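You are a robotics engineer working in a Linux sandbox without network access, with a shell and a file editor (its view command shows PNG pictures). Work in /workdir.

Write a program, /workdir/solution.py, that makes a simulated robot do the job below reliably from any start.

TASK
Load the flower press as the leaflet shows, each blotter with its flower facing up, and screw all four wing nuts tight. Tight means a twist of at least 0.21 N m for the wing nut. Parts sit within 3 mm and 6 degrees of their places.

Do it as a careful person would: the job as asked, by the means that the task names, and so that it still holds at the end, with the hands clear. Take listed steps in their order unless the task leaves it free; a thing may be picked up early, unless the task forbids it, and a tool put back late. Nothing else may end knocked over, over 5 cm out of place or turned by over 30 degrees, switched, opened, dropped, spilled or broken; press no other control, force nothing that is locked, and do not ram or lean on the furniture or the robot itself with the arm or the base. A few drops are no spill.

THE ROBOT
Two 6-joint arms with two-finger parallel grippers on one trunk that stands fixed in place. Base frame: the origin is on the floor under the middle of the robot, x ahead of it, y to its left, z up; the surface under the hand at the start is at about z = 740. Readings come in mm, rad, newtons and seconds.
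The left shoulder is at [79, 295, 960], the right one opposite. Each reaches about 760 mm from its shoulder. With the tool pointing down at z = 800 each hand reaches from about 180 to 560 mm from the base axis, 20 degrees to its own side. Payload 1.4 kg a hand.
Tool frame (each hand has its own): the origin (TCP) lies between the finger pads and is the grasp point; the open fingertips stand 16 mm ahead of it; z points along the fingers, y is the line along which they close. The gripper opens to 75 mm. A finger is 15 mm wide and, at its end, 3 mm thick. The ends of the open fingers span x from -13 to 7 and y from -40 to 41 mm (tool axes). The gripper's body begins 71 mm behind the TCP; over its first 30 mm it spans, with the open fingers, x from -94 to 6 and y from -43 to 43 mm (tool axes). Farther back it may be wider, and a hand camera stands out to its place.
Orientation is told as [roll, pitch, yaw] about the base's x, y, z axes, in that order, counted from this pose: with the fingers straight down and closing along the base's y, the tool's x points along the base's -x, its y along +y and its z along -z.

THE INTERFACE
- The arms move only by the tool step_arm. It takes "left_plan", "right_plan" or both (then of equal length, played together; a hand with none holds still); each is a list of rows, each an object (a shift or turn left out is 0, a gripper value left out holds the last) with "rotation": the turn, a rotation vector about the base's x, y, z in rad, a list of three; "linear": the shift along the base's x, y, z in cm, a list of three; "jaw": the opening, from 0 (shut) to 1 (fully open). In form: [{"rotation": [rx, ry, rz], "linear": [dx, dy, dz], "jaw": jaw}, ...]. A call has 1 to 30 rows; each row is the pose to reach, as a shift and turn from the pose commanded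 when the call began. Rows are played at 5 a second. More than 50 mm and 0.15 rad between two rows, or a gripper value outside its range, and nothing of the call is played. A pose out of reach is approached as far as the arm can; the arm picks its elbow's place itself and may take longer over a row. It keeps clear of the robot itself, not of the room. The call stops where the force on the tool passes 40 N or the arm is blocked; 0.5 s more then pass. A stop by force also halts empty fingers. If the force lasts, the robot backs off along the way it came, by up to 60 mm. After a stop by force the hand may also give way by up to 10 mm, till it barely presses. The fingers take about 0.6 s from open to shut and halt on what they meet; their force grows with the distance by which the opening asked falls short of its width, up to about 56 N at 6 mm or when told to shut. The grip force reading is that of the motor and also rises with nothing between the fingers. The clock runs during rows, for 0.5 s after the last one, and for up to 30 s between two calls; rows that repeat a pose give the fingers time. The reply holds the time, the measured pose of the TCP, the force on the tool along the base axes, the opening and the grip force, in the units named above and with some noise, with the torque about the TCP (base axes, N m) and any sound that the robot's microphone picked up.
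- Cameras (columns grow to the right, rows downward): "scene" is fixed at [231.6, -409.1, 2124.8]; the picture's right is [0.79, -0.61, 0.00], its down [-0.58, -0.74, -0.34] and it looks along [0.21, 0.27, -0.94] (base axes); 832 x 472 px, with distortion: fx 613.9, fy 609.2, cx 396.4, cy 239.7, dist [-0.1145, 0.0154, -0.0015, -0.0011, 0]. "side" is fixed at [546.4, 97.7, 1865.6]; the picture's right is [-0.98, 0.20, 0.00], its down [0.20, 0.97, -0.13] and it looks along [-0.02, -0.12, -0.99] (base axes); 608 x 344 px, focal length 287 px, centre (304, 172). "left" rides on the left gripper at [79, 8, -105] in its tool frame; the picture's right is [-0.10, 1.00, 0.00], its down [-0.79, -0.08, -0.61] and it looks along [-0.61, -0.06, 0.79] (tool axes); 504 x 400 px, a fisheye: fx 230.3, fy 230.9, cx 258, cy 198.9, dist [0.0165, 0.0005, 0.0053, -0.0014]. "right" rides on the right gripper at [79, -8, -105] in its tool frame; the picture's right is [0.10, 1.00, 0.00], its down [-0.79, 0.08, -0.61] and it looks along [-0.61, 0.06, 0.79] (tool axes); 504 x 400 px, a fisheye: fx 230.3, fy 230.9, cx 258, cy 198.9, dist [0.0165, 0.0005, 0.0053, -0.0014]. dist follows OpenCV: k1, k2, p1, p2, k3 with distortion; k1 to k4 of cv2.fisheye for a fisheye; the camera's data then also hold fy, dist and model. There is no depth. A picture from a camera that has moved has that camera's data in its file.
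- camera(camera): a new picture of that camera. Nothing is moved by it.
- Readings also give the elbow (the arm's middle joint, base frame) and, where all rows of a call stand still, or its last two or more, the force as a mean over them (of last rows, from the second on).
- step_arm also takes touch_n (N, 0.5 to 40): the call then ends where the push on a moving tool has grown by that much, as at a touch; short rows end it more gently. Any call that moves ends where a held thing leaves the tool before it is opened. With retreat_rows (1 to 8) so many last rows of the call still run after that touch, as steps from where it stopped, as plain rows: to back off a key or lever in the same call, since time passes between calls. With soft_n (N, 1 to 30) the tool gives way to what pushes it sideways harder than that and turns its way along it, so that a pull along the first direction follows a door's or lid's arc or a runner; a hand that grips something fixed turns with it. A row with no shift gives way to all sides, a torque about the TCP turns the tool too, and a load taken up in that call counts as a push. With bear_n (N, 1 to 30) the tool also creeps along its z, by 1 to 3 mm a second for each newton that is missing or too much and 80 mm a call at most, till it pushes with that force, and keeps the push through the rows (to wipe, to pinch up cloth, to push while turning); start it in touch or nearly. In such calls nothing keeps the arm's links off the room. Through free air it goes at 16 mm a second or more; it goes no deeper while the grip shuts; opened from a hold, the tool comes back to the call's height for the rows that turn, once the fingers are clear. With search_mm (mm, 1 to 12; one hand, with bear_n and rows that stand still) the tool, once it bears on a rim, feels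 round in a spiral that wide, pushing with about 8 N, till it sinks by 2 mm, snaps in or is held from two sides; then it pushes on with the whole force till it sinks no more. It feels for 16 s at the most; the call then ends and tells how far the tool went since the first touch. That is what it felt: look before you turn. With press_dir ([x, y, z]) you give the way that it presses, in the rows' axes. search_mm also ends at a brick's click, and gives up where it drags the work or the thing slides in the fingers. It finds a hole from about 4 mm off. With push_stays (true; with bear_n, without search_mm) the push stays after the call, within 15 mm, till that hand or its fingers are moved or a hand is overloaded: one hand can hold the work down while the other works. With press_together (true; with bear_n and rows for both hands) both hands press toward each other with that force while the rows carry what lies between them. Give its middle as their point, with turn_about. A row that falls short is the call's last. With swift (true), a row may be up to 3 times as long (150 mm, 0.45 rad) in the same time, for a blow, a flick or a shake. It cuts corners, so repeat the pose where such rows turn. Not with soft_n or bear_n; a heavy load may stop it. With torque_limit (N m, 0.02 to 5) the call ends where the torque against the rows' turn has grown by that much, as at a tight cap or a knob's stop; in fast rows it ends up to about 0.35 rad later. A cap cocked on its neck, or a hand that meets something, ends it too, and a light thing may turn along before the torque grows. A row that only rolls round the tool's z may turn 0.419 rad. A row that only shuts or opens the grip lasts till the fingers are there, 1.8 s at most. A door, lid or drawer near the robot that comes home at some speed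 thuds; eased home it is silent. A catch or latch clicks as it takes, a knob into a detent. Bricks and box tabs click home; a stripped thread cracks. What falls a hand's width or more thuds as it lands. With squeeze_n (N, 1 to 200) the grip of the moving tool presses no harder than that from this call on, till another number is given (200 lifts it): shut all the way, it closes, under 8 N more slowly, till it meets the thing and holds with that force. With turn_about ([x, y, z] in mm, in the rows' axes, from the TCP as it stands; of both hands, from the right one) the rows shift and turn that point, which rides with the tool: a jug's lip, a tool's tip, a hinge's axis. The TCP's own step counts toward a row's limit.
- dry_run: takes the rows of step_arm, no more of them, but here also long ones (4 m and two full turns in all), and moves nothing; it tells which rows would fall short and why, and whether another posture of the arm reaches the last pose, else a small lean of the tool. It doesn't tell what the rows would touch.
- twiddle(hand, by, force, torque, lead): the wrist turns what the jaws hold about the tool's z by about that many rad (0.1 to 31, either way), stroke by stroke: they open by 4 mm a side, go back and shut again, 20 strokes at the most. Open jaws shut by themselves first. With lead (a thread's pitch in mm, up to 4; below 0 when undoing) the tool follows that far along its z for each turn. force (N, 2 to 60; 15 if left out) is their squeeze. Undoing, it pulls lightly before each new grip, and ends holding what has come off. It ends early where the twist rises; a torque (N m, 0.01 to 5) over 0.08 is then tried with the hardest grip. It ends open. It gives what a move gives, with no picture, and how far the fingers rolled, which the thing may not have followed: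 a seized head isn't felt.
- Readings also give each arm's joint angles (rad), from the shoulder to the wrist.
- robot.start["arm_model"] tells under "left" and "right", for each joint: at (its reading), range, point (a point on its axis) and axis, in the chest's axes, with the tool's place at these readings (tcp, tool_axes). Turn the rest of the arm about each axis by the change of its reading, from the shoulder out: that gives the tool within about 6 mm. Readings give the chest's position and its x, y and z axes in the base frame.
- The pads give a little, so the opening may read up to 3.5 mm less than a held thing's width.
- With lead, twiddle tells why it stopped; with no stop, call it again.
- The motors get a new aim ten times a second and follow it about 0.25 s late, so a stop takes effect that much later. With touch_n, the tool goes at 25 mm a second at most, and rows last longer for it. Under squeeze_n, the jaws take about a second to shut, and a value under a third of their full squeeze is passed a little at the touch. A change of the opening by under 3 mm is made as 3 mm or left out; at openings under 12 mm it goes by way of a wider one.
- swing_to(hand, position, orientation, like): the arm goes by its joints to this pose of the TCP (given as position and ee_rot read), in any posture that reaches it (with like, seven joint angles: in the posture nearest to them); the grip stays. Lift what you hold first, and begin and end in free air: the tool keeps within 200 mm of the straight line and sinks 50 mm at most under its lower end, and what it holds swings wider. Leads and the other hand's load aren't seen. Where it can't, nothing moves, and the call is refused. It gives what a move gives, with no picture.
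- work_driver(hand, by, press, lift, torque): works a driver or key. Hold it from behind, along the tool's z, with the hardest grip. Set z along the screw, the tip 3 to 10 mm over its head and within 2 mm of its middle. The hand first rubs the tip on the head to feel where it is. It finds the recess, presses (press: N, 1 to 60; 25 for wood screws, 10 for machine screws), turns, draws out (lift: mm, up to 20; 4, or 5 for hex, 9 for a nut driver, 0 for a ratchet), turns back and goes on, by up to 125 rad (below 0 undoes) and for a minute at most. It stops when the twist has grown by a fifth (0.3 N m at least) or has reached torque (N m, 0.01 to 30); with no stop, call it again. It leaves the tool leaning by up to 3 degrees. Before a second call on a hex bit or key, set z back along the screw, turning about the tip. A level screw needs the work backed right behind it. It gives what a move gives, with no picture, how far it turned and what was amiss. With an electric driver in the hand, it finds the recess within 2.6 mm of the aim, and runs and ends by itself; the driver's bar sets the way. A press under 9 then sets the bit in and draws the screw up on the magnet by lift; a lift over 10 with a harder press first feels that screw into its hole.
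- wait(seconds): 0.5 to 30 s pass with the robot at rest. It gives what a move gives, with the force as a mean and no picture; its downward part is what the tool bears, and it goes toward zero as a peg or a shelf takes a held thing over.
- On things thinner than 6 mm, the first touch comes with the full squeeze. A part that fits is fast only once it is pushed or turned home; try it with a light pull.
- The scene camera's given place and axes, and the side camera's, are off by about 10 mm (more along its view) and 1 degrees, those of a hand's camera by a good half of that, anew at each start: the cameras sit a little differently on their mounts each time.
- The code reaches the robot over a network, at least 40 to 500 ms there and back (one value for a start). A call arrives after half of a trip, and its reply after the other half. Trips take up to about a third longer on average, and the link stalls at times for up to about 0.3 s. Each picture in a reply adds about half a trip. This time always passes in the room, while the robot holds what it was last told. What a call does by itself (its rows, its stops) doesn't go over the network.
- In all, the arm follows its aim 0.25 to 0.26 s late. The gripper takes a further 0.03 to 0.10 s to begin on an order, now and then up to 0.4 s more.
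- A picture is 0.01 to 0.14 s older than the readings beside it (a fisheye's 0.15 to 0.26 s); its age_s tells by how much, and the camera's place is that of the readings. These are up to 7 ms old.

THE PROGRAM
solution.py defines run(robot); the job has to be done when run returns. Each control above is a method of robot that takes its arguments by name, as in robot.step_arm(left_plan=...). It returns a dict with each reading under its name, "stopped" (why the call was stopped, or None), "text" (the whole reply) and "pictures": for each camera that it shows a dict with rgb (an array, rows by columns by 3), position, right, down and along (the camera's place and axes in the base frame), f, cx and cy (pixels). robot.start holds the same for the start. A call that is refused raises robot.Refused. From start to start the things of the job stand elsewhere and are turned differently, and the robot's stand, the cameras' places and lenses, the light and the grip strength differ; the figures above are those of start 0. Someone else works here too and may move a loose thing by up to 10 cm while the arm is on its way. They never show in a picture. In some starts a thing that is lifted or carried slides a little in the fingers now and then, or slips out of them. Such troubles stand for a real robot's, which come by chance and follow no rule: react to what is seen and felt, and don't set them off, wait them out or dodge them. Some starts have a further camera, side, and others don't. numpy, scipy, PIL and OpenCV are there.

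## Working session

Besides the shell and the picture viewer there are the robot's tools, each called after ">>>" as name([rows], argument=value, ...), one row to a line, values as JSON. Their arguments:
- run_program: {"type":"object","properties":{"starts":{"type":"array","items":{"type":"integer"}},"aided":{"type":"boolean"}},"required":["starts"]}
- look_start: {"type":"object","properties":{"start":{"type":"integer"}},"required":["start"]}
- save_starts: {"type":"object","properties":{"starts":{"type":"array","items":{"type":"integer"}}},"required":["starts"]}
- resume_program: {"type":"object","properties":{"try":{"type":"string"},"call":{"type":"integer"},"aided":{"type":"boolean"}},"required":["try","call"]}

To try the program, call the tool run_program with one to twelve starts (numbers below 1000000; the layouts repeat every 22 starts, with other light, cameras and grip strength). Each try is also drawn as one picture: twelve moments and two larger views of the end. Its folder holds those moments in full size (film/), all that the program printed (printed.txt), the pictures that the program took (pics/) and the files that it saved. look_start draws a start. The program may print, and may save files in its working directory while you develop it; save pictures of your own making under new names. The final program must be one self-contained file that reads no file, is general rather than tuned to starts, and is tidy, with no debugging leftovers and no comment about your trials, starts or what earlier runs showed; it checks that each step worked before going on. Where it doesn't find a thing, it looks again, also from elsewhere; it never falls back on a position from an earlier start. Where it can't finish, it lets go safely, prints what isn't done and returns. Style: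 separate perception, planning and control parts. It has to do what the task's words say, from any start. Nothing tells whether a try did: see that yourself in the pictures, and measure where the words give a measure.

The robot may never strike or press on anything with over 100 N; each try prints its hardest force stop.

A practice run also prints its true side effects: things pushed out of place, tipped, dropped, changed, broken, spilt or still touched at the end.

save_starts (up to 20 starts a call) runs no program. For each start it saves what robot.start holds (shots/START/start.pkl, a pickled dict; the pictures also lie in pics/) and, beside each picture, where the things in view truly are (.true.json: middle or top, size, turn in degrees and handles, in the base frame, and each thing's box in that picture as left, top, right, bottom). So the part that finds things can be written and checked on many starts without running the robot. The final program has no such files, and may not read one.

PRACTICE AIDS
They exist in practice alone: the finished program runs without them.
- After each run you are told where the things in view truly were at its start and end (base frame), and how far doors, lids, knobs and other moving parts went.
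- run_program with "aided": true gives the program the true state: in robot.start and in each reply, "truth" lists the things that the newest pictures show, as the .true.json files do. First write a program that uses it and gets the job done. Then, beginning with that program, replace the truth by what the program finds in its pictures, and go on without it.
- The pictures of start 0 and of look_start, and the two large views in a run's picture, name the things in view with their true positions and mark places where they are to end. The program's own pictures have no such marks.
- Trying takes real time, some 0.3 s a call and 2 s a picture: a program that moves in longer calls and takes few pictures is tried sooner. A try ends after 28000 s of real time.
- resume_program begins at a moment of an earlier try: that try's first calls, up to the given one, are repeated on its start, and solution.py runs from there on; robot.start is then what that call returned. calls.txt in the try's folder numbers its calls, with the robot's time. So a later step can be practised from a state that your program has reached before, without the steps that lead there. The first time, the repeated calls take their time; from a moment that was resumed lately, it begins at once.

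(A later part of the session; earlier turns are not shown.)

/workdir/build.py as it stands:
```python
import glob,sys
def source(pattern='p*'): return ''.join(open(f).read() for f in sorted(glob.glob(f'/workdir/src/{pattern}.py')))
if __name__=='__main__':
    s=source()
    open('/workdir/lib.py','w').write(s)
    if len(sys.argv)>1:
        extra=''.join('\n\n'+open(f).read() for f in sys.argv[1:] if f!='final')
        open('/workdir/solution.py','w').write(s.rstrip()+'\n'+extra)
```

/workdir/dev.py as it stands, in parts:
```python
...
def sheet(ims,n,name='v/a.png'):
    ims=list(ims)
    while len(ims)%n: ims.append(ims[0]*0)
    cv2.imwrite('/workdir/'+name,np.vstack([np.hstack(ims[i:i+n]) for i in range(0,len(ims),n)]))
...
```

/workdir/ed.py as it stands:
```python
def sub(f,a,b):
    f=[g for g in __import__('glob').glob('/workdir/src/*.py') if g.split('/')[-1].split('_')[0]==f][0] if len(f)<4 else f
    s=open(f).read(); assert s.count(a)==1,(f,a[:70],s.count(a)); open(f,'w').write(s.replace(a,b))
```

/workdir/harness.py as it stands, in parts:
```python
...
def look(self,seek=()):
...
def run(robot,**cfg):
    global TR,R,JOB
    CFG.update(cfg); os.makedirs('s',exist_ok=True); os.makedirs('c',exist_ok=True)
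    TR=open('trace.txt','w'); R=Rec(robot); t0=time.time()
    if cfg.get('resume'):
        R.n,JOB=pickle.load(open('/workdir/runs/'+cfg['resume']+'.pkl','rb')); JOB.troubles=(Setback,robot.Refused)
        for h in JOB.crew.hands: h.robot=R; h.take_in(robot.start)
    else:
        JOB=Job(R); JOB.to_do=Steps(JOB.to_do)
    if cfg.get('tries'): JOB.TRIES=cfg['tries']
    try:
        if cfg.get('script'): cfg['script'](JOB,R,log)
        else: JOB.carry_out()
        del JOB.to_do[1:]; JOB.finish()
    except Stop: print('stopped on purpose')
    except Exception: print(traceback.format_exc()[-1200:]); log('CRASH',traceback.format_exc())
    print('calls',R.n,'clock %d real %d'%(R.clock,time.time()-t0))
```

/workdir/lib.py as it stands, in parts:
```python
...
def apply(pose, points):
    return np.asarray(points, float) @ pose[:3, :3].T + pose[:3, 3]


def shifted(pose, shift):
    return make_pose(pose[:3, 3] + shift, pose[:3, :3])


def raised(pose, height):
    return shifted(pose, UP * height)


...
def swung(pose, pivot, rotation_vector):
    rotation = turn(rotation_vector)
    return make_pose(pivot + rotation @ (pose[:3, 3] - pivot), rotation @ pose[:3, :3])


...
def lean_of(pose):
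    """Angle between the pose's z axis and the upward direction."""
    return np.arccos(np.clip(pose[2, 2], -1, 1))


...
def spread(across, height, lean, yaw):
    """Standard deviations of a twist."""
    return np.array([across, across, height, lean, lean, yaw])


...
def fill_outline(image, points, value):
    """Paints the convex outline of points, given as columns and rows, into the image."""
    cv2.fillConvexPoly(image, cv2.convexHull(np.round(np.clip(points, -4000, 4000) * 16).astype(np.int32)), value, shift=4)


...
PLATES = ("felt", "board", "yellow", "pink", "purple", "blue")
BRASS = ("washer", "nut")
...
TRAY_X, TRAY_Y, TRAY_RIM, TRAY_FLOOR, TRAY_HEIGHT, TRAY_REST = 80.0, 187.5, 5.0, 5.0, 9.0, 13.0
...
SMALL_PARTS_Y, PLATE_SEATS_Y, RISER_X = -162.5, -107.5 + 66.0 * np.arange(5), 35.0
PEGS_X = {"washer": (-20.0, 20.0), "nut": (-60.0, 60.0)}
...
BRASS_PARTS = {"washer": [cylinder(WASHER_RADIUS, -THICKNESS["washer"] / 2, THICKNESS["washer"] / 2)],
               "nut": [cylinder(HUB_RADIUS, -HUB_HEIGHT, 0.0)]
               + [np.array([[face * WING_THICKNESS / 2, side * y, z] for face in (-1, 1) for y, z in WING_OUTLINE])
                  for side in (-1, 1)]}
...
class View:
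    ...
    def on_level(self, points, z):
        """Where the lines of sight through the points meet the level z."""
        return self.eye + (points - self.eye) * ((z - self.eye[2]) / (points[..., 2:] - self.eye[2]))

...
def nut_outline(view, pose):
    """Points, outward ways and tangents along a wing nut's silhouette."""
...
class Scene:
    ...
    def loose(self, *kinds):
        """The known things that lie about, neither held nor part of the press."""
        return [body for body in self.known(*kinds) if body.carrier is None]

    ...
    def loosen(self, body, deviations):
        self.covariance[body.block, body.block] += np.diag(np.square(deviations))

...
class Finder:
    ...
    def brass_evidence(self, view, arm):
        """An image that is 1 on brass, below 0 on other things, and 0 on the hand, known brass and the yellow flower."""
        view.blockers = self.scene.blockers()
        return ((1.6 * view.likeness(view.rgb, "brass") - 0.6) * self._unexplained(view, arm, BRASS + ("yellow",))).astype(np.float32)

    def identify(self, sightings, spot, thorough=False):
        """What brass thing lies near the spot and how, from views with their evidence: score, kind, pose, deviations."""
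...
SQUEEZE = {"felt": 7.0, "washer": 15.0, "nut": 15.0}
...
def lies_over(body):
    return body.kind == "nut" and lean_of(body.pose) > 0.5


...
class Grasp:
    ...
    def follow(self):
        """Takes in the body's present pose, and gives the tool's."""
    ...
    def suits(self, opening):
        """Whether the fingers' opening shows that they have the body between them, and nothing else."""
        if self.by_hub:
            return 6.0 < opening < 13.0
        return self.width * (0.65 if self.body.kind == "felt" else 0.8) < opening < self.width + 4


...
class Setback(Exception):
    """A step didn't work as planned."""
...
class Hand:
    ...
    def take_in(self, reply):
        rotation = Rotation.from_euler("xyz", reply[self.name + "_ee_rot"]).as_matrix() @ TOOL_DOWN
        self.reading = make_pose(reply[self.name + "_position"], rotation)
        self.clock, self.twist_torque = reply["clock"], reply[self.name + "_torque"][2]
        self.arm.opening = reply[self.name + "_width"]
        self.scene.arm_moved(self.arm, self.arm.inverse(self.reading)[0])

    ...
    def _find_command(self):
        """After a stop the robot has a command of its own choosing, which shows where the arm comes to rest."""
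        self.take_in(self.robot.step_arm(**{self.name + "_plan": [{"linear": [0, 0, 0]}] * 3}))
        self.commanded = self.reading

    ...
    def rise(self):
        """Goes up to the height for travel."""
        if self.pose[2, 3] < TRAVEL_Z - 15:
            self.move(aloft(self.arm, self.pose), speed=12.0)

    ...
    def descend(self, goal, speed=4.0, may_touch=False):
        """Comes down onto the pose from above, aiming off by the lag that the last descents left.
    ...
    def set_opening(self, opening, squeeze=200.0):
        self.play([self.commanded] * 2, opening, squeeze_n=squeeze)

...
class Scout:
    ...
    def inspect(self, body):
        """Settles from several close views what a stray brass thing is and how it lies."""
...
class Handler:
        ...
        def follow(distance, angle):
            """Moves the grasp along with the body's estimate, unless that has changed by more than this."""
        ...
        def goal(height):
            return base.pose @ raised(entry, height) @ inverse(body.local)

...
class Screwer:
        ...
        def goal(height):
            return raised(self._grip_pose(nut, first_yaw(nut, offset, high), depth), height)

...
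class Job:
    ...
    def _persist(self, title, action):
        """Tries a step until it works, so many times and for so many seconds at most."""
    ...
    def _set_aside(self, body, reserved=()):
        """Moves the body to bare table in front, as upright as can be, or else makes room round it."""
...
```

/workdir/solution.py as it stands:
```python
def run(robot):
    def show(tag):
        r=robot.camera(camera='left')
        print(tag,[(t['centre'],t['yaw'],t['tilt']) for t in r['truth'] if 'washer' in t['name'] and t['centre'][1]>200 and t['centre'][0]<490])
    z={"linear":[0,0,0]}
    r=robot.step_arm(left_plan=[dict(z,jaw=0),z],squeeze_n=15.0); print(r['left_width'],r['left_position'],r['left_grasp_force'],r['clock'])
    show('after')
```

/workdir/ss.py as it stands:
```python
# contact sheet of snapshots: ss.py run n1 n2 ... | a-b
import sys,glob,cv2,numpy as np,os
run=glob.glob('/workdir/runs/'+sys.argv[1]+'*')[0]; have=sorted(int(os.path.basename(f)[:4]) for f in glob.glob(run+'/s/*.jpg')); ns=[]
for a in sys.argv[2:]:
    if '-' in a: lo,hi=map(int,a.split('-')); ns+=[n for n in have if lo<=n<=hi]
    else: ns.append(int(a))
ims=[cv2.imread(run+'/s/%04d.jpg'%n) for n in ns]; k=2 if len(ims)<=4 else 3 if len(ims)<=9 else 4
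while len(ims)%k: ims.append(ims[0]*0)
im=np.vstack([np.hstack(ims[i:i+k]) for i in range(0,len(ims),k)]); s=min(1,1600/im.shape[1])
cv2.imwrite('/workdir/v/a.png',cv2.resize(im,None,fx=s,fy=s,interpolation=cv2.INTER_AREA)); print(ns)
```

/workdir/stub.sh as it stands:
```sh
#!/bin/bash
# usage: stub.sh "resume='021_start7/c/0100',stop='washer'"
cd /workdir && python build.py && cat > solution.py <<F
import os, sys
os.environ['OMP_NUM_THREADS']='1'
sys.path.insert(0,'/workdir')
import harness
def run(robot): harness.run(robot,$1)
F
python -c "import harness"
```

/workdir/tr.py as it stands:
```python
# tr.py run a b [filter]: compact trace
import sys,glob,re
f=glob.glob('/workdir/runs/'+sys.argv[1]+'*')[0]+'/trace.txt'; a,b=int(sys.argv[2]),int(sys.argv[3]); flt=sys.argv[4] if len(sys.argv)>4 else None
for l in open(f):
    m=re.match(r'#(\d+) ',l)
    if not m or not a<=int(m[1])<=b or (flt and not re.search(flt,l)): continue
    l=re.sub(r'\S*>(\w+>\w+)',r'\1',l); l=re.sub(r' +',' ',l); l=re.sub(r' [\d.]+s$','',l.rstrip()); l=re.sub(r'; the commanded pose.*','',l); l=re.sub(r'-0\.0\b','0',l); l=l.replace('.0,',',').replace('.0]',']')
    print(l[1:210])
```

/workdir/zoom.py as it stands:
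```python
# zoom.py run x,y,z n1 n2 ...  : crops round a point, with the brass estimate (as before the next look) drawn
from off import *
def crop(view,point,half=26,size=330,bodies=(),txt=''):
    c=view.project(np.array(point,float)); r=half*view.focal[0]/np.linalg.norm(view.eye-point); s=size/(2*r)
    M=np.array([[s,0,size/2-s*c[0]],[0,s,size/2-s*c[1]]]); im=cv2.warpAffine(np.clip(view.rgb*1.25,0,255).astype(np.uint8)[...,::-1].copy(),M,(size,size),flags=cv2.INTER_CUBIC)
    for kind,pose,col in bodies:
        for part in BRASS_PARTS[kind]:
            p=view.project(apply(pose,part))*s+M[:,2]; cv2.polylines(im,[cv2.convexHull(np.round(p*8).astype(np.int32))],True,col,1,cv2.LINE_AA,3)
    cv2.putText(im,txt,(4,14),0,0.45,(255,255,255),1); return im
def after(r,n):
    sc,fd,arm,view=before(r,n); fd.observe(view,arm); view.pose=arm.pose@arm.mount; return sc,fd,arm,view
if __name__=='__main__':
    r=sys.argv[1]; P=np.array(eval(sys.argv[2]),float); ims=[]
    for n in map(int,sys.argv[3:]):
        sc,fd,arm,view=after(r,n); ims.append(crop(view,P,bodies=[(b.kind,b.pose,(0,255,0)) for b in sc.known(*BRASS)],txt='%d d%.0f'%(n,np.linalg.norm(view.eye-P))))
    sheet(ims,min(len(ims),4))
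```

```bash
cd /workdir && cat > /tmp/e.py <<'E'
import ed
ed.sub('p1','''        posts = [(peg, SMALL_PARTS_Y, 1.5, 1.5, TRAY_REST + 2) for peg in PEGS_X["washer"]]
        posts += [(peg, SMALL_PARTS_Y, 1.5, 1.5, TRAY_REST - 2) for peg in PEGS_X["nut"]]
''','''        posts = [(peg, SMALL_PARTS_Y, 1.5, 1.5, TRAY_REST - 2) for peg in PEGS_X["nut"]]
''')
ed.sub('p1','''class Relief:''','''def lies_over(body):
    """Whether the body is a nut on its side or a washer on its edge."""
    return lean_of(body.pose) > {"nut": 0.5, "washer": 0.75}.get(body.kind, np.inf)


class Relief:''')
ed.sub('p4','''def lies_over(body):
    return body.kind == "nut" and lean_of(body.pose) > 0.5


''','')
ed.sub('p2','''def nut_outline(view, pose):
    """Points, outward ways and tangents along a wing nut's silhouette."""
    parts = [apply(pose, part) for part in BRASS_PARTS["nut"]]''','''def silhouette(view, body):
    """Points, outward ways and tangents along the outline that the body shows in the view."""
    parts = [apply(body.pose, part) for part in body.parts]''')
ed.sub('p2','''    if body.kind == "nut":
        for outline in nut_outline(view, body.pose):''','''    if body.kind == "nut" or lies_over(body):
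        for outline in silhouette(view, body):''')
ed.sub('p3b','''deviations[5] *= kind == "nut"''','''deviations[5] *= kind == "nut" or likelihood < 1''')
ed.sub('p3b','''for lean in (0.3, 0.6)]''','''for lean in (0.3, 0.6, 0.9, 1.2, 1.5)]''')
ed.sub('p4','''    Pads that close across a lying nut's wings pass between them and take the upper half of its hub.''',
'''    Pads that close along the axis of a nut or washer that lies over take the upper half of its hub.''')
ed.sub('p4','''            return 6.0 < opening < 13.0''','''            return 6.0 < opening < 13.0 if self.body.kind == "nut" else opening < 4.0''')
ed.sub('p5','''    def settle(self, goal, tolerance, speed=4.0, touch=False):
        """Descends onto the pose, or presses lightly on what is there, until it is met; the distance that is left."""
        for _ in range(4):
            self.descend(raised(goal, -3.0 * touch), speed, touch)
            miss = np.abs((self.pose[:3, 3] - goal[:3, 3]) * [1, 1, 0.4 if touch else 1]).max()
            if miss < tolerance:
                break
        return miss
''','''    def miss(self, goal, touch=False):
        """How far the tool is from the pose along each axis; the height counts less if a touch decides it."""
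        return np.abs(self.pose[:3, 3] - goal[:3, 3]) * [1, 1, 0.4 if touch else 1]

    def settle(self, goal, tolerance, speed=4.0, touch=False):
        """Descends onto the pose, or presses lightly on what is there, until it is met; the distance that is left."""
        for _ in range(4):
            self.descend(raised(goal, -3.0 * touch), speed, touch)
            if np.all(self.miss(goal, touch) < tolerance):
                break
        return self.miss(goal, touch).max()
''')
ed.sub('p6','''        tolerance = min(grasp.slack / 5, 1.8 if body.kind in PLATES else 1.3)
''','''        tolerance = grasp.tolerance
''')
ed.sub('p6','''        hand.settle(raised(follow(10, 0.3), 14), 2 * tolerance)
        hand.settle(grasp.pose, tolerance, touch=grasp.grounded)
        hand.look()
        if np.abs(follow(6, 0.35)[:3, 3] - hand.pose[:3, 3]).max() > 1.4 * tolerance:
            if hand.settle(grasp.pose, tolerance, touch=grasp.grounded) > 3.5:
                raise Setback(f"the fingers don't get round the {body.kind}")
        hand.set_opening(0, SQUEEZE.get(body.kind, 10.0))
        if not grasp.suits(hand.arm.opening):
            self.scene.loosen(body, spread(3, 0.2, 0.002, 0.1))
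            raise Setback''','''        hand.settle(raised(follow(10, 0.3), 14), 2 * tolerance.max())
        for _ in range(3):
            hand.settle(grasp.pose, tolerance, touch=grasp.grounded)
            hand.look()
            miss = hand.miss(follow(6, 0.35), grasp.grounded)
            if np.all(miss < 1.4 * tolerance):
                break
        if miss.max() > 3.5:
            raise Setback(f"the fingers don't get round the {body.kind}")
        hand.set_opening(0, SQUEEZE.get(body.kind, 10.0))
        if not grasp.suits(hand.arm.opening):
            hand.set_opening(grasp.opening)
            hand.rise()
            self.scene.loosen(body, spread(3, 0.2, 0.002, 0.1))
            if body.kind in BRASS:
                self.scout.inspect(body)
            raise Setback''')
ed.sub('p6','''        axis = body.pose[:3, 2] if grasp.by_hub else grasp.line[:3, 1]
        pose = swung(body.pose, middle, np.cross(axis, closing) * np.sign(axis @ closing) * (body.kind != "washer"))''',
'''        axis = body.pose[:3, 2] if grasp.by_hub else closing if body.kind == "washer" else grasp.line[:3, 1]
        pose = swung(body.pose, middle, np.cross(axis, closing) * np.sign(axis @ closing))''')
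ed.sub('p4','''    @property
    def pose(self):
        return shifted(self.deepest''','''    @property
    def tolerance(self):
        """How far the tool may be off along each axis. A washer topples off its rest if one pad pushes it sideways."""
        along = min(self.slack / 5, 1.8 if self.body.kind in PLATES else 1.3)
        return np.array([along, 0.7 if self.body.kind == "washer" else along, along])

    @property
    def pose(self):
        return shifted(self.deepest''')
E
PYTHONPATH=. python /tmp/e.py && python - <<'E'
s=open('/workdir/harness.py').read()
s=s.replace("""h.robot=R; h.take_in(robot.start)
""","""h.robot=R; h.take_in(robot.start)
        for h in JOB.crew.hands if cfg.get('refind') else (): h._find_command()
""")
open('/workdir/harness.py','w').write(s)
E
./stub.sh "real=900,sim=1400,tries=4,stop='near left washer',resume='036_start152/c/0306',refind=1"; ls STOP
```

```text
ls: cannot access 'STOP': No such file or directory
```

>>> resume_program(try="036_start152", call=318, aided=true)

```text
start 152: the program ran to its end; ended at 629 s after 33 calls; force stops 0; side effects: none; picture: runs/038_start152/film.png
truly, at the start (base frame, mm): press base middle [497.0, 139.0, 774.0], turned -88.0 degrees; felt pad middle [488.0, 593.0, 756.0], turned -90.0 degrees; pink flower blotter middle [477.0, -178.0, 755.0], turned -90.0 degrees; felt pad middle [488.0, 527.0, 756.0], turned -90.0 degrees; yellow flower blotter middle [477.0, -112.0, 755.0], turned -90.0 degrees; press board middle [488.0, 329.0, 759.0], turned -90.0 degrees; felt pad middle [488.0, 461.0, 756.0], turned -90.0 degrees; blue flower blotter middle [476.0, -310.0, 755.0], turned -90.0 degrees; felt pad middle [488.0, 395.0, 756.0], turned -90.0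 degrees; purple flower blotter middle [476.0, -244.0, 755.0], turned -90.0 degrees; press board middle [478.0, -46.0, 759.0], turned -90.0 degrees; brass washer middle [468.0, 274.0, 754.0], turned -90.0 degrees; brass washer middle [508.0, 274.0, 754.0], turned -90.0 degrees; brass washer middle [458.0, 9.0, 754.0], turned -90.0 degrees; brass washer middle [498.0, 9.0, 754.0], turned -90.0 degrees; wing nut middle [428.0, 274.0, 753.0], turned -90.0 degrees
truly, at the end (base frame, mm): press base middle [369.0, 133.0, 774.0], turned -89.0 degrees; felt pad middle [369.0, 89.0, 775.0], turned -89.0 degrees; pink flower blotter middle [367.0, 176.0, 770.0], turned -89.0 degrees; felt pad middle [368.0, 177.0, 775.0], turned -89.0 degrees; yellow flower blotter middle [369.0, 178.0, 780.0], turned -89.0 degrees; press board middle [369.0, 176.0, 788.0], turned -89.0 degrees; felt pad middle [370.0, 89.0, 765.0], turned -89.0 degrees; blue flower blotter middle [370.0, 90.0, 770.0], turned -89.0 degrees; felt pad middle [369.0, 176.0, 765.0], turned -89.0 degrees; purple flower blotter middle [370.0, 89.0, 780.0], turned -89.0 degrees; press board middle [369.0, 89.0, 788.0], turned -89.0 degrees; brass washer middle [471.0, 270.0, 753.0], turned -180.0 degrees; brass washer middle [425.0, 178.0, 794.0], turned -89.0 degrees; brass washer middle [458.0, 9.0, 754.0], turned -90.0 degrees; brass washer middle [498.0, 9.0, 754.0], turned -90.0 degrees; wing nut middle [428.0, 274.0, 753.0], turned -90.0 degrees
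While trying to put the far left washer on: the washer isn't where it should be.
stopped on purpose
calls 339 clock 628 real 85
```

```bash
cd /workdir && cat > scr.py <<'E'
from lib import *
def edge(J,R,log):
    w=min(J.scene.loose('washer'),key=lambda b:np.linalg.norm(b.position-[466,277,754]))
    J.scout.inspect(w)
    J._persist('set aside',lambda:J._set_aside(w))
    J._persist(*J.to_do[0])
E
./stub.sh "real=900,sim=1400,tries=4,resume='036_start152/c/0306',refind=1,script=__import__('scr').edge"
```

```text
(no output)
```

>>> resume_program(try="036_start152", call=318, aided=true)

```text
start 152: the program ran to its end; ended at 594 s after 8 calls; force stops 0; side effects: none; picture: runs/039_start152/film.png
truly, at the start (base frame, mm): press base middle [497.0, 139.0, 774.0], turned -88.0 degrees; felt pad middle [488.0, 593.0, 756.0], turned -90.0 degrees; pink flower blotter middle [477.0, -178.0, 755.0], turned -90.0 degrees; felt pad middle [488.0, 527.0, 756.0], turned -90.0 degrees; yellow flower blotter middle [477.0, -112.0, 755.0], turned -90.0 degrees; press board middle [488.0, 329.0, 759.0], turned -90.0 degrees; felt pad middle [488.0, 461.0, 756.0], turned -90.0 degrees; blue flower blotter middle [476.0, -310.0, 755.0], turned -90.0 degrees; felt pad middle [488.0, 395.0, 756.0], turned -90.0 degrees; purple flower blotter middle [476.0, -244.0, 755.0], turned -90.0 degrees; press board middle [478.0, -46.0, 759.0], turned -90.0 degrees; brass washer middle [468.0, 274.0, 754.0], turned -90.0 degrees; brass washer middle [508.0, 274.0, 754.0], turned -90.0 degrees; brass washer middle [458.0, 9.0, 754.0], turned -90.0 degrees; brass washer middle [498.0, 9.0, 754.0], turned -90.0 degrees; wing nut middle [428.0, 274.0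, 753.0], turned -90.0 degrees
truly, at the end (base frame, mm): press base middle [369.0, 133.0, 774.0], turned -89.0 degrees; felt pad middle [369.0, 89.0, 775.0], turned -89.0 degrees; pink flower blotter middle [368.0, 176.0, 770.0], turned -89.0 degrees; felt pad middle [368.0, 177.0, 775.0], turned -89.0 degrees; yellow flower blotter middle [369.0, 178.0, 780.0], turned -89.0 degrees; press board middle [369.0, 176.0, 788.0], turned -89.0 degrees; felt pad middle [370.0, 89.0, 765.0], turned -89.0 degrees; blue flower blotter middle [370.0, 90.0, 770.0], turned -89.0 degrees; felt pad middle [369.0, 176.0, 765.0], turned -89.0 degrees; purple flower blotter middle [370.0, 89.0, 780.0], turned -89.0 degrees; press board middle [369.0, 89.0, 788.0], turned -89.0 degrees; brass washer middle [471.0, 270.0, 753.0], turned -180.0 degrees; brass washer middle [508.0, 274.0, 754.0], turned -90.0 degrees; brass washer middle [458.0, 9.0, 754.0], turned -90.0 degrees; brass washer middle [498.0, 9.0, 754.0], turned -90.0 degrees; wing nut middle [428.0, 274.0, 753.0], turned -90.0 degrees
Traceback (most recent call last):
  File "/workdir/harness.py", line 122, in run
    if cfg.get('script'): cfg['script'](JOB,R,log)
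                          ~~~~~~~~~~~~~^^^^^^^^^^^
  File "/workdir/scr.py", line 4, in edge
    J.scout.inspect(w)
    ~~~~~~~~~~~~~~~^^^
  File "/workdir/harness.py", line 91, in insp
    _insp(self,b); log('INSPECT',b.kind,f1(b.position),'lean%.0f roll%.0f sup%.2f'%(np.degrees(lean_of(b.pose)),np.degrees(np.arcsin(b.pose[2,1])),b.support))
    ~~~~~^^^^^^^^
  File "/workdir/lib.py", line 1952, in inspect
    raise Setback(f"the {body.kind} isn't where it was seen")
lib.Setback: the washer isn't where it was seen

calls 314 clock 593 real 14
```

```bash
cd /workdir && python tr.py 039 0 999 'PICK|PUT|PUSH|INSPECT|SETBACK|look|set_opening' | cut -c1-170 | head -60
```

```text
309 mv l 12 [473.3,272.5,841.8] w74.9 F [0,-2,1] T0.00 travel>move
310 look l inspect>look_at | bas0.39 boa0.38 inn0.7/0.0 A69B
311 mv l 19 [468.9,275.3,841.1] w74.9 F [0,0,1] T0.00 travel>move
312 look l inspect>look_at | bas0.59 pin0.48 fel0.11 yel0.35 inn1.3/0.1 A68
313 mv l 12 [470.2,269.3,839.8] w74.9 F [1,-0,1] T-0.05 travel>move
314 look l inspect>look_at | bas0.62 pin0.15 nut0.47 nut0.22 inn0.2/0.0 A71
314 SETBACK the washer isn't where it was seen inspect
```

```bash
cd /workdir && head -12 runs/039_start152/calls.txt; ls runs/039_start152/pics; cat > u1.py <<'E'
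from zoom import *
import off
_c=off.cams
off.cams=lambda r:[310,312,314]
P=np.array([467,272,753.]); ims=[]; S=[]
for n in (310,312,314):
    sc,fd,arm,view=after('039',n); ev=fd.brass_evidence(view,arm); S.append((view,ev))
for th in (False,True):
    r=fd.identify(S,P,th); print(r[0],r[1],r[2][:3,3],np.degrees(lean_of(r[2])),r[2][:3,2])
for view,ev in S: ims.append(crop(view,P,bodies=[(r[1],r[2],(0,255,0))]))
for view,ev in S:
    rgb=view.rgb; view.rgb=np.dstack([(ev+.6)/1.6*200]*3); ims.append(crop(view,P)); view.rgb=rgb
sheet(ims,3)
E
OMP_NUM_THREADS=1 python u1.py
```

```text
1 3.6 s step_arm
2 5.0 s step_arm
3 5.1 s camera
4 6.4 s step_arm
5 6.5 s camera
6 7.5 s step_arm
7 7.6 s camera
8 8.9 s step_arm
9 8.9 s camera
10 11.8 s step_arm
11 11.9 s camera
12 17.8 s step_arm
368_left.json
368_left.png
370_left.json
370_left.png
372_left.json
372_left.png
-0.23755272 washer [469.4 274.4 746. ] 0.0 [0. 0. 1.]
0.09427939 washer [466.2  274.4  754.05] 85.94366926962348 [0.26 0.96 0.07]
```

View /workdir/v/a.png

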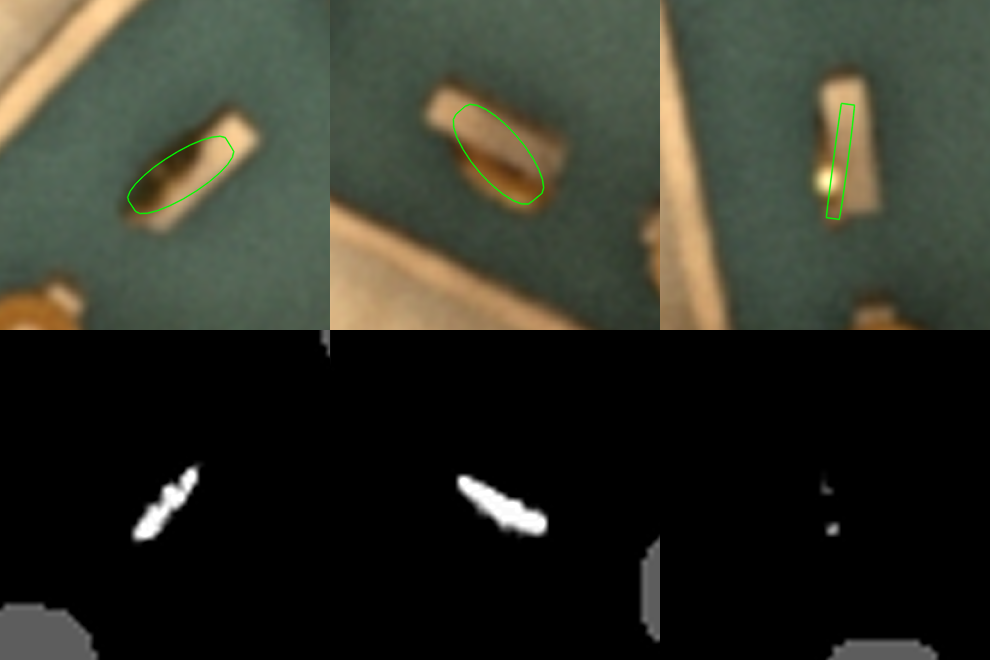

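```bash
cd /workdir && cat > /tmp/e.py <<'E'
import ed
ed.sub('p1','''    return lean_of(body.pose) > {"nut": 0.5, "washer": 0.75}.get(body.kind, np.inf)''','''    return lean_of(body.pose) > TOPPLED_LEAN.get(body.kind, np.inf)''')
ed.sub('p1','''NUT_REST_LEANS = (0.0, 1.57, 2.13)
''','''NUT_REST_LEANS, TOPPLED_LEAN = (0.0, 1.57, 2.13), {"nut": 0.5, "washer": 0.75}
''')
ed.sub('p3b','''            """The brass that the thing's outline explains at its best shift, that per area, and the shifted pose."""
            sums, area = 0, 0
''','''            """The brass that the thing's outline explains at its best shift, that per area, and the shifted pose.

            Of a washer on its edge only the upper half shows; what it leans on hides or shades the rest.
            """
            sums, area, parts = 0, 0, [apply(pose, part) for part in BRASS_PARTS[kind]]
            if kind == "washer" and lean_of(pose) > TOPPLED_LEAN[kind]:
                parts = [part[part[:, 2] > pose[2, 3]] for part in parts]
''')
ed.sub('p3b','''                for part in BRASS_PARTS[kind]:
                    fill_outline(stencil, (view.on_level(apply(pose, part), ground + 6)''','''                for part in parts:
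                    fill_outline(stencil, (view.on_level(part, ground + 6)''')
E
PYTHONPATH=. python /tmp/e.py && python build.py && OMP_NUM_THREADS=1 python u1.py
```

```text
-0.23755272 washer [469.4 274.4 746. ] 0.0 [0. 0. 1.]
0.20719868 washer [467.   272.8  754.05] 85.94366926962348 [-0.   -1.    0.07]
```

View /workdir/v/a.png

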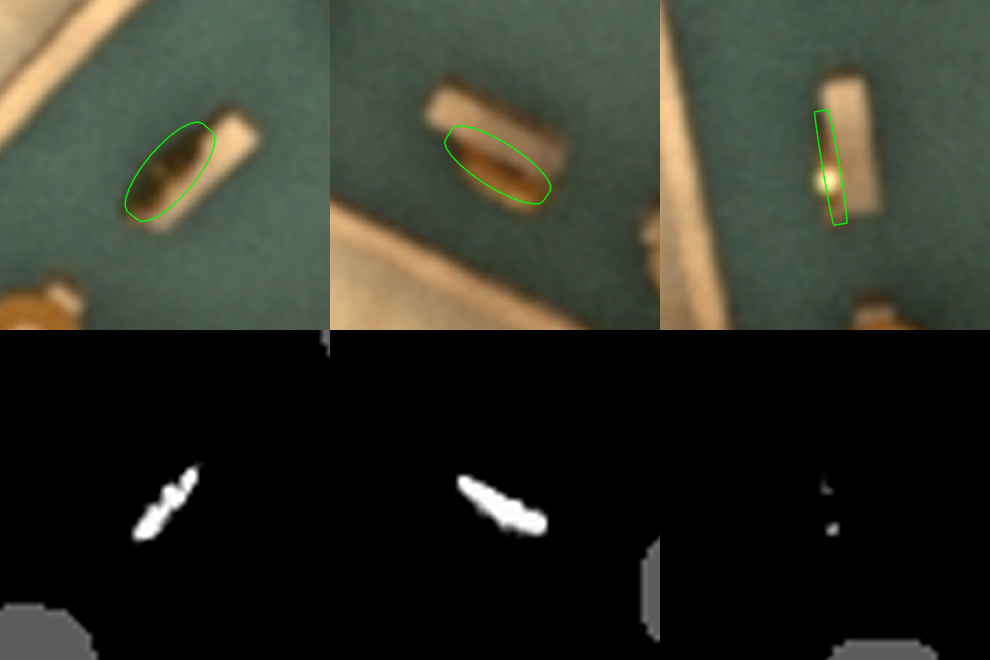

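```bash
cd /workdir && cat > /tmp/e.py <<'E'
import ed
ed.sub('p1','''def lies_over(body):''','''def on_edge(kind, pose):
    return kind == "washer" and lean_of(pose) > 0.75


def lies_over(body):''')
ed.sub('p1','''    return lean_of(body.pose) > TOPPLED_LEAN.get(body.kind, np.inf)''','''    return body.kind == "nut" and lean_of(body.pose) > 0.5 or on_edge(body.kind, body.pose)''')
ed.sub('p1','''NUT_REST_LEANS, TOPPLED_LEAN = (0.0, 1.57, 2.13), {"nut": 0.5, "washer": 0.75}
''','''NUT_REST_LEANS = (0.0, 1.57, 2.13)
''')
ed.sub('p3b','''            if kind == "washer" and lean_of(pose) > TOPPLED_LEAN[kind]:''','''            if on_edge(kind, pose):''')
ed.sub('p3b','''        if share < 0.25 or kind != body.kind:''','''        if share < (0.0 if on_edge(kind, pose) else 0.25) or kind != body.kind:''')
E
PYTHONPATH=. python /tmp/e.py && ./stub.sh "real=900,sim=1400,tries=4,resume='036_start152/c/0306',refind=1,script=__import__('scr').edge"
```

```text
(no output)
```

>>> resume_program(try="036_start152", call=318)

```text
start 152: the program ran to its end; ended at 779 s after 105 calls; force stops 0; side effects: none; picture: runs/040_start152/film.png
truly, at the start (base frame, mm): press base middle [497.0, 139.0, 774.0], turned -88.0 degrees; felt pad middle [488.0, 593.0, 756.0], turned -90.0 degrees; pink flower blotter middle [477.0, -178.0, 755.0], turned -90.0 degrees; felt pad middle [488.0, 527.0, 756.0], turned -90.0 degrees; yellow flower blotter middle [477.0, -112.0, 755.0], turned -90.0 degrees; press board middle [488.0, 329.0, 759.0], turned -90.0 degrees; felt pad middle [488.0, 461.0, 756.0], turned -90.0 degrees; blue flower blotter middle [476.0, -310.0, 755.0], turned -90.0 degrees; felt pad middle [488.0, 395.0, 756.0], turned -90.0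 degrees; purple flower blotter middle [476.0, -244.0, 755.0], turned -90.0 degrees; press board middle [478.0, -46.0, 759.0], turned -90.0 degrees; brass washer middle [468.0, 274.0, 754.0], turned -90.0 degrees; brass washer middle [508.0, 274.0, 754.0], turned -90.0 degrees; brass washer middle [458.0, 9.0, 754.0], turned -90.0 degrees; brass washer middle [498.0, 9.0, 754.0], turned -90.0 degrees; wing nut middle [428.0, 274.0, 753.0], turned -90.0 degrees
truly, at the end (base frame, mm): press base middle [369.0, 133.0, 774.0], turned -89.0 degrees; felt pad middle [369.0, 89.0, 775.0], turned -89.0 degrees; pink flower blotter middle [368.0, 176.0, 770.0], turned -89.0 degrees; felt pad middle [368.0, 177.0, 775.0], turned -89.0 degrees; yellow flower blotter middle [369.0, 178.0, 780.0], turned -89.0 degrees; press board middle [369.0, 176.0, 788.0], turned -89.0 degrees; felt pad middle [370.0, 89.0, 765.0], turned -89.0 degrees; blue flower blotter middle [370.0, 90.0, 770.0], turned -89.0 degrees; felt pad middle [369.0, 176.0, 765.0], turned -89.0 degrees; purple flower blotter middle [370.0, 89.0, 780.0], turned -89.0 degrees; press board middle [369.0, 89.0, 788.0], turned -89.0 degrees; brass washer middle [336.0, 267.0, 741.0], turned -22.0 degrees; brass washer middle [426.0, 178.0, 794.0], turned -90.0 degrees; brass washer middle [458.0, 9.0, 754.0], turned -90.0 degrees; brass washer middle [498.0, 9.0, 754.0], turned -90.0 degrees; wing nut middle [425.0, 273.0, 753.0], turned -90.0 degrees
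While trying to set aside: the washer isn't where it should be.
While trying to set aside: the fingers didn't get hold of the washer.
While trying to put the far left washer on: the washer isn't where it should be.
Not done: put the far left washer on.
calls 411 clock 779 real 236
```

```bash
cd /workdir && python tr.py 040 0 999 'PICK|PUT|PUSH|INSPECT|SETBACK|look|set_opening' | cut -c1-170 | head -50
```

```text
309 mv l 12 [473.3,272.5,841.8] w74.9 F [0,-2,1] T0.00 travel>move
310 look l inspect>look_at | bas0.38 boa0.39 inn0.7/0.0 A68B
311 mv l 19 [469.1,275.6,842.7] w74.9 F [-1,1,1] T0.01 travel>move
312 look l inspect>look_at | bas0.59 fel0.08 yel0.32 inn1.0/0.1 A67
313 mv l 12 [470.2,269.8,840.1] w74.9 F [1,-0,1] T-0.05 travel>move
314 look l inspect>look_at | bas0.62 pin0.13 nut0.47 nut0.29 inn0.3/0.1 A71
314 INSPECT washer [466.8,272.7,754] lean86 roll0 sup0.02
314 PICK washer [467,273,754] lean86 L pitch0.01 along0 lift0.0 firm0.99 slack13 width2.0 ahead0 head-0.00 HUB
316 look l _set_aside>pick | bas0.64 pin0.16 was0.01 nut0.39 nut0.18 inn0.5/0.1 A68w
317 look l _set_aside>pick | bas0.64 pin0.14 was0.05 nut0.39 nut0.23 inn0.4/0.3 A69w
317 SETBACK the washer isn't where it should be _set_aside>pick
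319 mv l 2 [470.5,268.2,835.1] w24.7 F [0,0,-1] T-0.03 _withdraw>set_opening
321 mv l 12 [473.5,267.8,840.5] w74.9 F [-0,-0,-0] T-0.04 travel>move
322 look l inspect>look_at | bas0.33 yel0.30 boa0.31 inn0.5/0.1 A67B
323 mv l 19 [470.8,271.3,842.2] w74.9 F [-0,0,0] T-0.03 travel>move
324 look l inspect>look_at | bas0.62 fel0.14 inn1.2/0.1 A69
325 mv l 12 [471.6,265,840.2] w74.9 F [-1,1,0] T0.00 travel>move
326 look l inspect>look_at | bas0.62 pin0.07 nut0.46 nut0.23 inn0.2/0.1 A70
326 INSPECT washer [466.9,272.5,754] lean86 roll0 sup0.01
326 PICK washer [467,272,754] lean86 L pitch0.72 along0 lift0.1 firm1.00 slack13 width2.0 ahead4 head-0.00 HUB
328 look l _set_aside>pick | bas0.61 pin0.29 yel0.48 was0.25 nut0.41 inn1.6/0.2 A69w
329 look l _set_aside>pick | bas0.62 pin0.38 was0.29 nut0.40 inn0.2/0.5 A70w
331 look l _set_aside>pick | bas0.61 pin0.06 was0.40 was0.37 inn0.3/0.5 A67ww
335 look l _set_aside>pick | bas0.48 was0.42 inn0.9/0.8 A60Bw
336 mv l 2 [468.3,271.5,771.2] w5.7 F [-1,0,2] T0.02 pick>set_opening
337 mv l 2 [467.9,271.1,771] w14.8 F [-1,-1,0] T-0.05 pick>set_opening
339 mv l 15 [473.7,269.2,840.2] w74.9 F [0,-0,1] T-0.02 travel>move
340 look l inspect>look_at | bas0.34 yel0.40 boa0.28 inn0.9/0.1 A66B
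341 mv l 19 [469.5,271.1,842] w74.9 F [1,-1,0] T0.03 travel>move
342 look l inspect>look_at | bas0.62 fel0.10 yel0.49 inn1.5/0.2 A68
343 mv l 12 [471.5,265.9,840.5] w74.9 F [0,-0,0] T-0.03 travel>move
344 look l inspect>look_at | bas0.61 pin0.07 nut0.41 nut0.22 inn0.5/0.1 A70
344 INSPECT washer [470.3,271.1,750.9] lean43 roll3 sup0.77
344 SETBACK the fingers didn't get hold of the washer _set_aside>pick
346 mv l 2 [471,265.5,841] w74.9 F [2,-1,-1] T0.01 _withdraw>set_opening
347 PUSH washer [470,271,751] [-22,-9,0] [755, 755, 755, 755, 752]
349 look l _set_aside>push | bas0.35 inn0.1/0.1 A80B
351 look l _set_aside>push | bas0.39 inn0.3/0.0 A82B
355 mv l 8 [453.6,260.2,837.2] w74.5 F [-0,0,1] T0.03 travel>move
356 look l inspect>look_at | bas0.41 yel0.08 inn2.4/0.2 A56B
357 mv l 19 [454.2,259.9,837.5] w74.5 F [0,0,1] T0.04 travel>move
358 look l inspect>look_at | bas0.61 fel0.12 yel0.41 nut0.08 inn3.4/0.2 A65
359 mv l 12 [452.5,252,836.1] w74.5 F [0,-1,-0] T-0.03 travel>move
360 look l inspect>look_at | bas0.62 pin0.06 nut0.29 nut0.20 inn2.2/0.1 A64
360 INSPECT washer [467,269.1,746.1] lean1 roll1 sup0.73
360 PICK washer [467,269,746] lean1 L pitch0.06 along0 lift4.3 firm0.33 slack13 width17.6 ahead6 head-1.57 gr
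362 look l _load>pick | bas0.64 yel0.43 was0.13 was0.11 inn4.6/0.5 A67W
364 look l _load>pick | bas0.57 yel0.24 inn1.0/1.0 A70
368 look l _load>pick | bas0.54 yel0.16 inn0.4/0.5 A70W
369 mv l 2 [462.8,258.8,762.2] w16.0 F [-1,-0,2] T-0.03 pick>set_opening
```

```bash
cd /workdir && python tr.py 040 369 999 'PICK|PUT|PUSH|INSPECT|SETBACK' | cut -c1-170 | head -20; cat > /tmp/e.py <<'E'
import ed
ed.sub('p2','''    if body.kind == "nut" or lies_over(body):''','''    if body.kind == "nut":''')
ed.sub('p3b','''        """Whether the last view showed the body where it is thought to be. Brass in the fingers' shade shows little."""
        shaded = body.kind in BRASS and isinstance(body.carrier, Arm)
        return body.found and body.support * min(body.seen / self.LEAST_SEEN, 1) > self.LEAST_SUPPORT - 0.1 * shaded
''','''        """Whether the last view showed the body where it is thought to be.

        Brass in the fingers' shade shows little, and a washer on its edge too little for one view to tell.
        """
        shaded = body.kind in BRASS and isinstance(body.carrier, Arm)
        shown = body.support * min(body.seen / self.LEAST_SEEN, 1) > self.LEAST_SUPPORT - 0.1 * shaded
        return body.found and (shown or on_edge(body.kind, body.pose))
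''')
E
PYTHONPATH=. python /tmp/e.py && sed -i 's/    J._persist(\*J.to_do\[0\])/    pass/' scr.py && ./stub.sh "real=900,sim=1400,tries=4,resume='036_start152/c/0306',refind=1,script=__import__('scr').edge"
```

```text
375 SETBACK the washer isn't where it should be thread>gaps
379 PUT washer [334,270.2,741.5] lean1 roll-1 pitch0.12 yaw-0.00 tilt0.01 low740.3 tips740.3
384 PICK washer [504,276,754] lean0 L pitch-0.06 along0 lift0.0 firm1.00 slack13 width17.6 ahead0 head-0.00
```

>>> resume_program(try="036_start152", call=318)

```text
start 152: the program ran to its end; ended at 647 s after 35 calls; force stops 0; side effects: none; picture: runs/041_start152/film.png
truly, at the start (base frame, mm): press base middle [497.0, 139.0, 774.0], turned -88.0 degrees; felt pad middle [488.0, 593.0, 756.0], turned -90.0 degrees; pink flower blotter middle [477.0, -178.0, 755.0], turned -90.0 degrees; felt pad middle [488.0, 527.0, 756.0], turned -90.0 degrees; yellow flower blotter middle [477.0, -112.0, 755.0], turned -90.0 degrees; press board middle [488.0, 329.0, 759.0], turned -90.0 degrees; felt pad middle [488.0, 461.0, 756.0], turned -90.0 degrees; blue flower blotter middle [476.0, -310.0, 755.0], turned -90.0 degrees; felt pad middle [488.0, 395.0, 756.0], turned -90.0 degrees; purple flower blotter middle [476.0, -244.0, 755.0], turned -90.0 degrees; press board middle [478.0, -46.0, 759.0], turned -90.0 degrees; brass washer middle [468.0, 274.0, 754.0], turned -90.0 degrees; brass washer middle [508.0, 274.0, 754.0], turned -90.0 degrees; brass washer middle [458.0, 9.0, 754.0], turned -90.0 degrees; brass washer middle [498.0, 9.0, 754.0], turned -90.0 degrees; wing nut middle [428.0, 274.0, 753.0], turned -90.0 degrees
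truly, at the end (base frame, mm): press base middle [369.0, 133.0, 774.0], turned -89.0 degrees; felt pad middle [369.0, 89.0, 775.0], turned -89.0 degrees; pink flower blotter middle [368.0, 176.0, 770.0], turned -89.0 degrees; felt pad middle [368.0, 177.0, 775.0], turned -89.0 degrees; yellow flower blotter middle [369.0, 178.0, 780.0], turned -89.0 degrees; press board middle [369.0, 176.0, 788.0], turned -89.0 degrees; felt pad middle [370.0, 89.0, 765.0], turned -89.0 degrees; blue flower blotter middle [370.0, 90.0, 770.0], turned -89.0 degrees; felt pad middle [369.0, 176.0, 765.0], turned -89.0 degrees; purple flower blotter middle [370.0, 89.0, 780.0], turned -89.0 degrees; press board middle [369.0, 89.0, 788.0], turned -89.0 degrees; brass washer middle [338.0, 343.0, 748.0], turned -180.0 degrees; brass washer middle [508.0, 274.0, 754.0], turned -90.0 degrees; brass washer middle [458.0, 9.0, 754.0], turned -90.0 degrees; brass washer middle [498.0, 9.0, 754.0], turned -90.0 degrees; wing nut middle [428.0, 274.0, 753.0], turned -90.0 degrees
Not done: put the far left washer on.
calls 341 clock 647 real 72
```

```bash
cd /workdir && python tr.py 041 0 999 'PICK|PUT|PUSH|INSPECT|SETBACK|set_opening' | cut -c1-170 | head -30; python tr.py 036_start153 0 9999 'STEP slide' ; tail -5 runs/036_start153/trace.txt | cut -c1-200
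```

```text
314 INSPECT washer [466.8,272.7,754] lean86 roll0 sup0.00
314 PICK washer [467,273,754] lean86 L pitch0.01 along0 lift0.0 firm0.99 slack13 width2.0 ahead0 head-0.00 HUB
322 mv l 2 [471.4,269.5,770.7] w0.8 F [1,0,0] T-0.01 pick>set_opening
328 PUT washer [333.7,346.1,748.7] lean90 roll-1 pitch-0.00 yaw-0.00 tilt0.00 low739.7 tips750.1
329 mv l 2 [338.2,345.4,764.5] w12.9 F [-1,0,2] T-0.01 put_down>set_opening
336 INSPECT washer [334.1,346,749] lean86 roll0 sup0.00
338 mv l 2 [340.7,344.3,827] w74.9 F [-1,-1,-2] T0.00 _withdraw>set_opening
1279 STEP slide the press back t=2315 real=5370 cpu=179
#1280    mv r 4 [281.7,-12.7,843.7] w34.2 F [1,1,-0] T0.04 finish>free_hands>_withdraw
#1281    mv r 2 [281.5,-12.9,843.7] w44.2 F [1,-1,0] T0.02 finish>free_hands>_withdraw>set_opening
#1282    mv r 5 [279.9,-14.9,859.3] w44.2 F [0,1,-0] T0.02 finish>free_hands>_withdraw>rise>move
#1283    mv l 4 [329.3,380.7,927.0] w34.2 F [1,0,0] T0.00 finish>park>travel>move
#1284    mv r 25 [318.1,-385.8,925.2] w44.2 F [1,0,0] T-0.03 finish>park>travel>move
```

```bash
cd /workdir && PYTHONPATH=. python -c "
import ed
ed.sub('p4','''if body.kind == \"nut\" and abs(body.local[1, 2]) > 0.7''','''if body.kind in BRASS and abs(body.local[1, 2]) > 0.7''')"; python tr.py 040 368 378 | cut -c1-200; python ss.py 040 368 372 374 375
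```

```text
368 look l _load>pick | bas0.54 yel0.16 inn0.4/0.5 A70W
369 mv l 2 [462.8,258.8,762.2] w16.0 F [-1,-0,2] T-0.03 pick>set_opening
370 mv l 11 [462.1,259.3,785.1] w16.0 F [-0,-0,-1] T-0.01 _load>pick
371 mv l 2 [461.9,259.6,785.1] w16.0 F [0,-0,-1] T0.02 pick>set_opening
372 look l _load>pick | bas0.60 yel0.27 was0.26 | held [5.8,0,17.1] inn0.6/0.0 A68w
373 mv l 22 [435.9,173.9,860.3] w16.0 F [-0,-1,1] T-0.05 travel>move
374 look l thread>gaps | bas0.53 was0.12 | held [6,0.1,17.2] inn2.6/0.3 A64w
375 look l thread>gaps | bas0.54 was0.11 | held [6.1,0.1,17.2] inn0.0/0.0 A65w
375 SETBACK the washer isn't where it should be thread>gaps
376 mv l 12 [344.7,265.7,803.6] w16.0 F [0,-1,1] T0.02 travel>move
377 look l _set_down>put_down | bas0.59 pin0.25 fel0.19 boa0.50 nut0.47 was0.14 nut0.43 | held [6.1,0.1,17.2] inn0.9/0.1 A60w
378 mv l 8 [343.4,266.7,766.6] w16.0 F [-1,-1,1] T0.04 put_down>descend
378 desc l from 36 miss [0,0.2,-0.9,0.6,-0.3,0.2] used [-2.2,0.1,-5.1] lag [-2.3,0,-4.1]
[368, 372, 374, 375]
```

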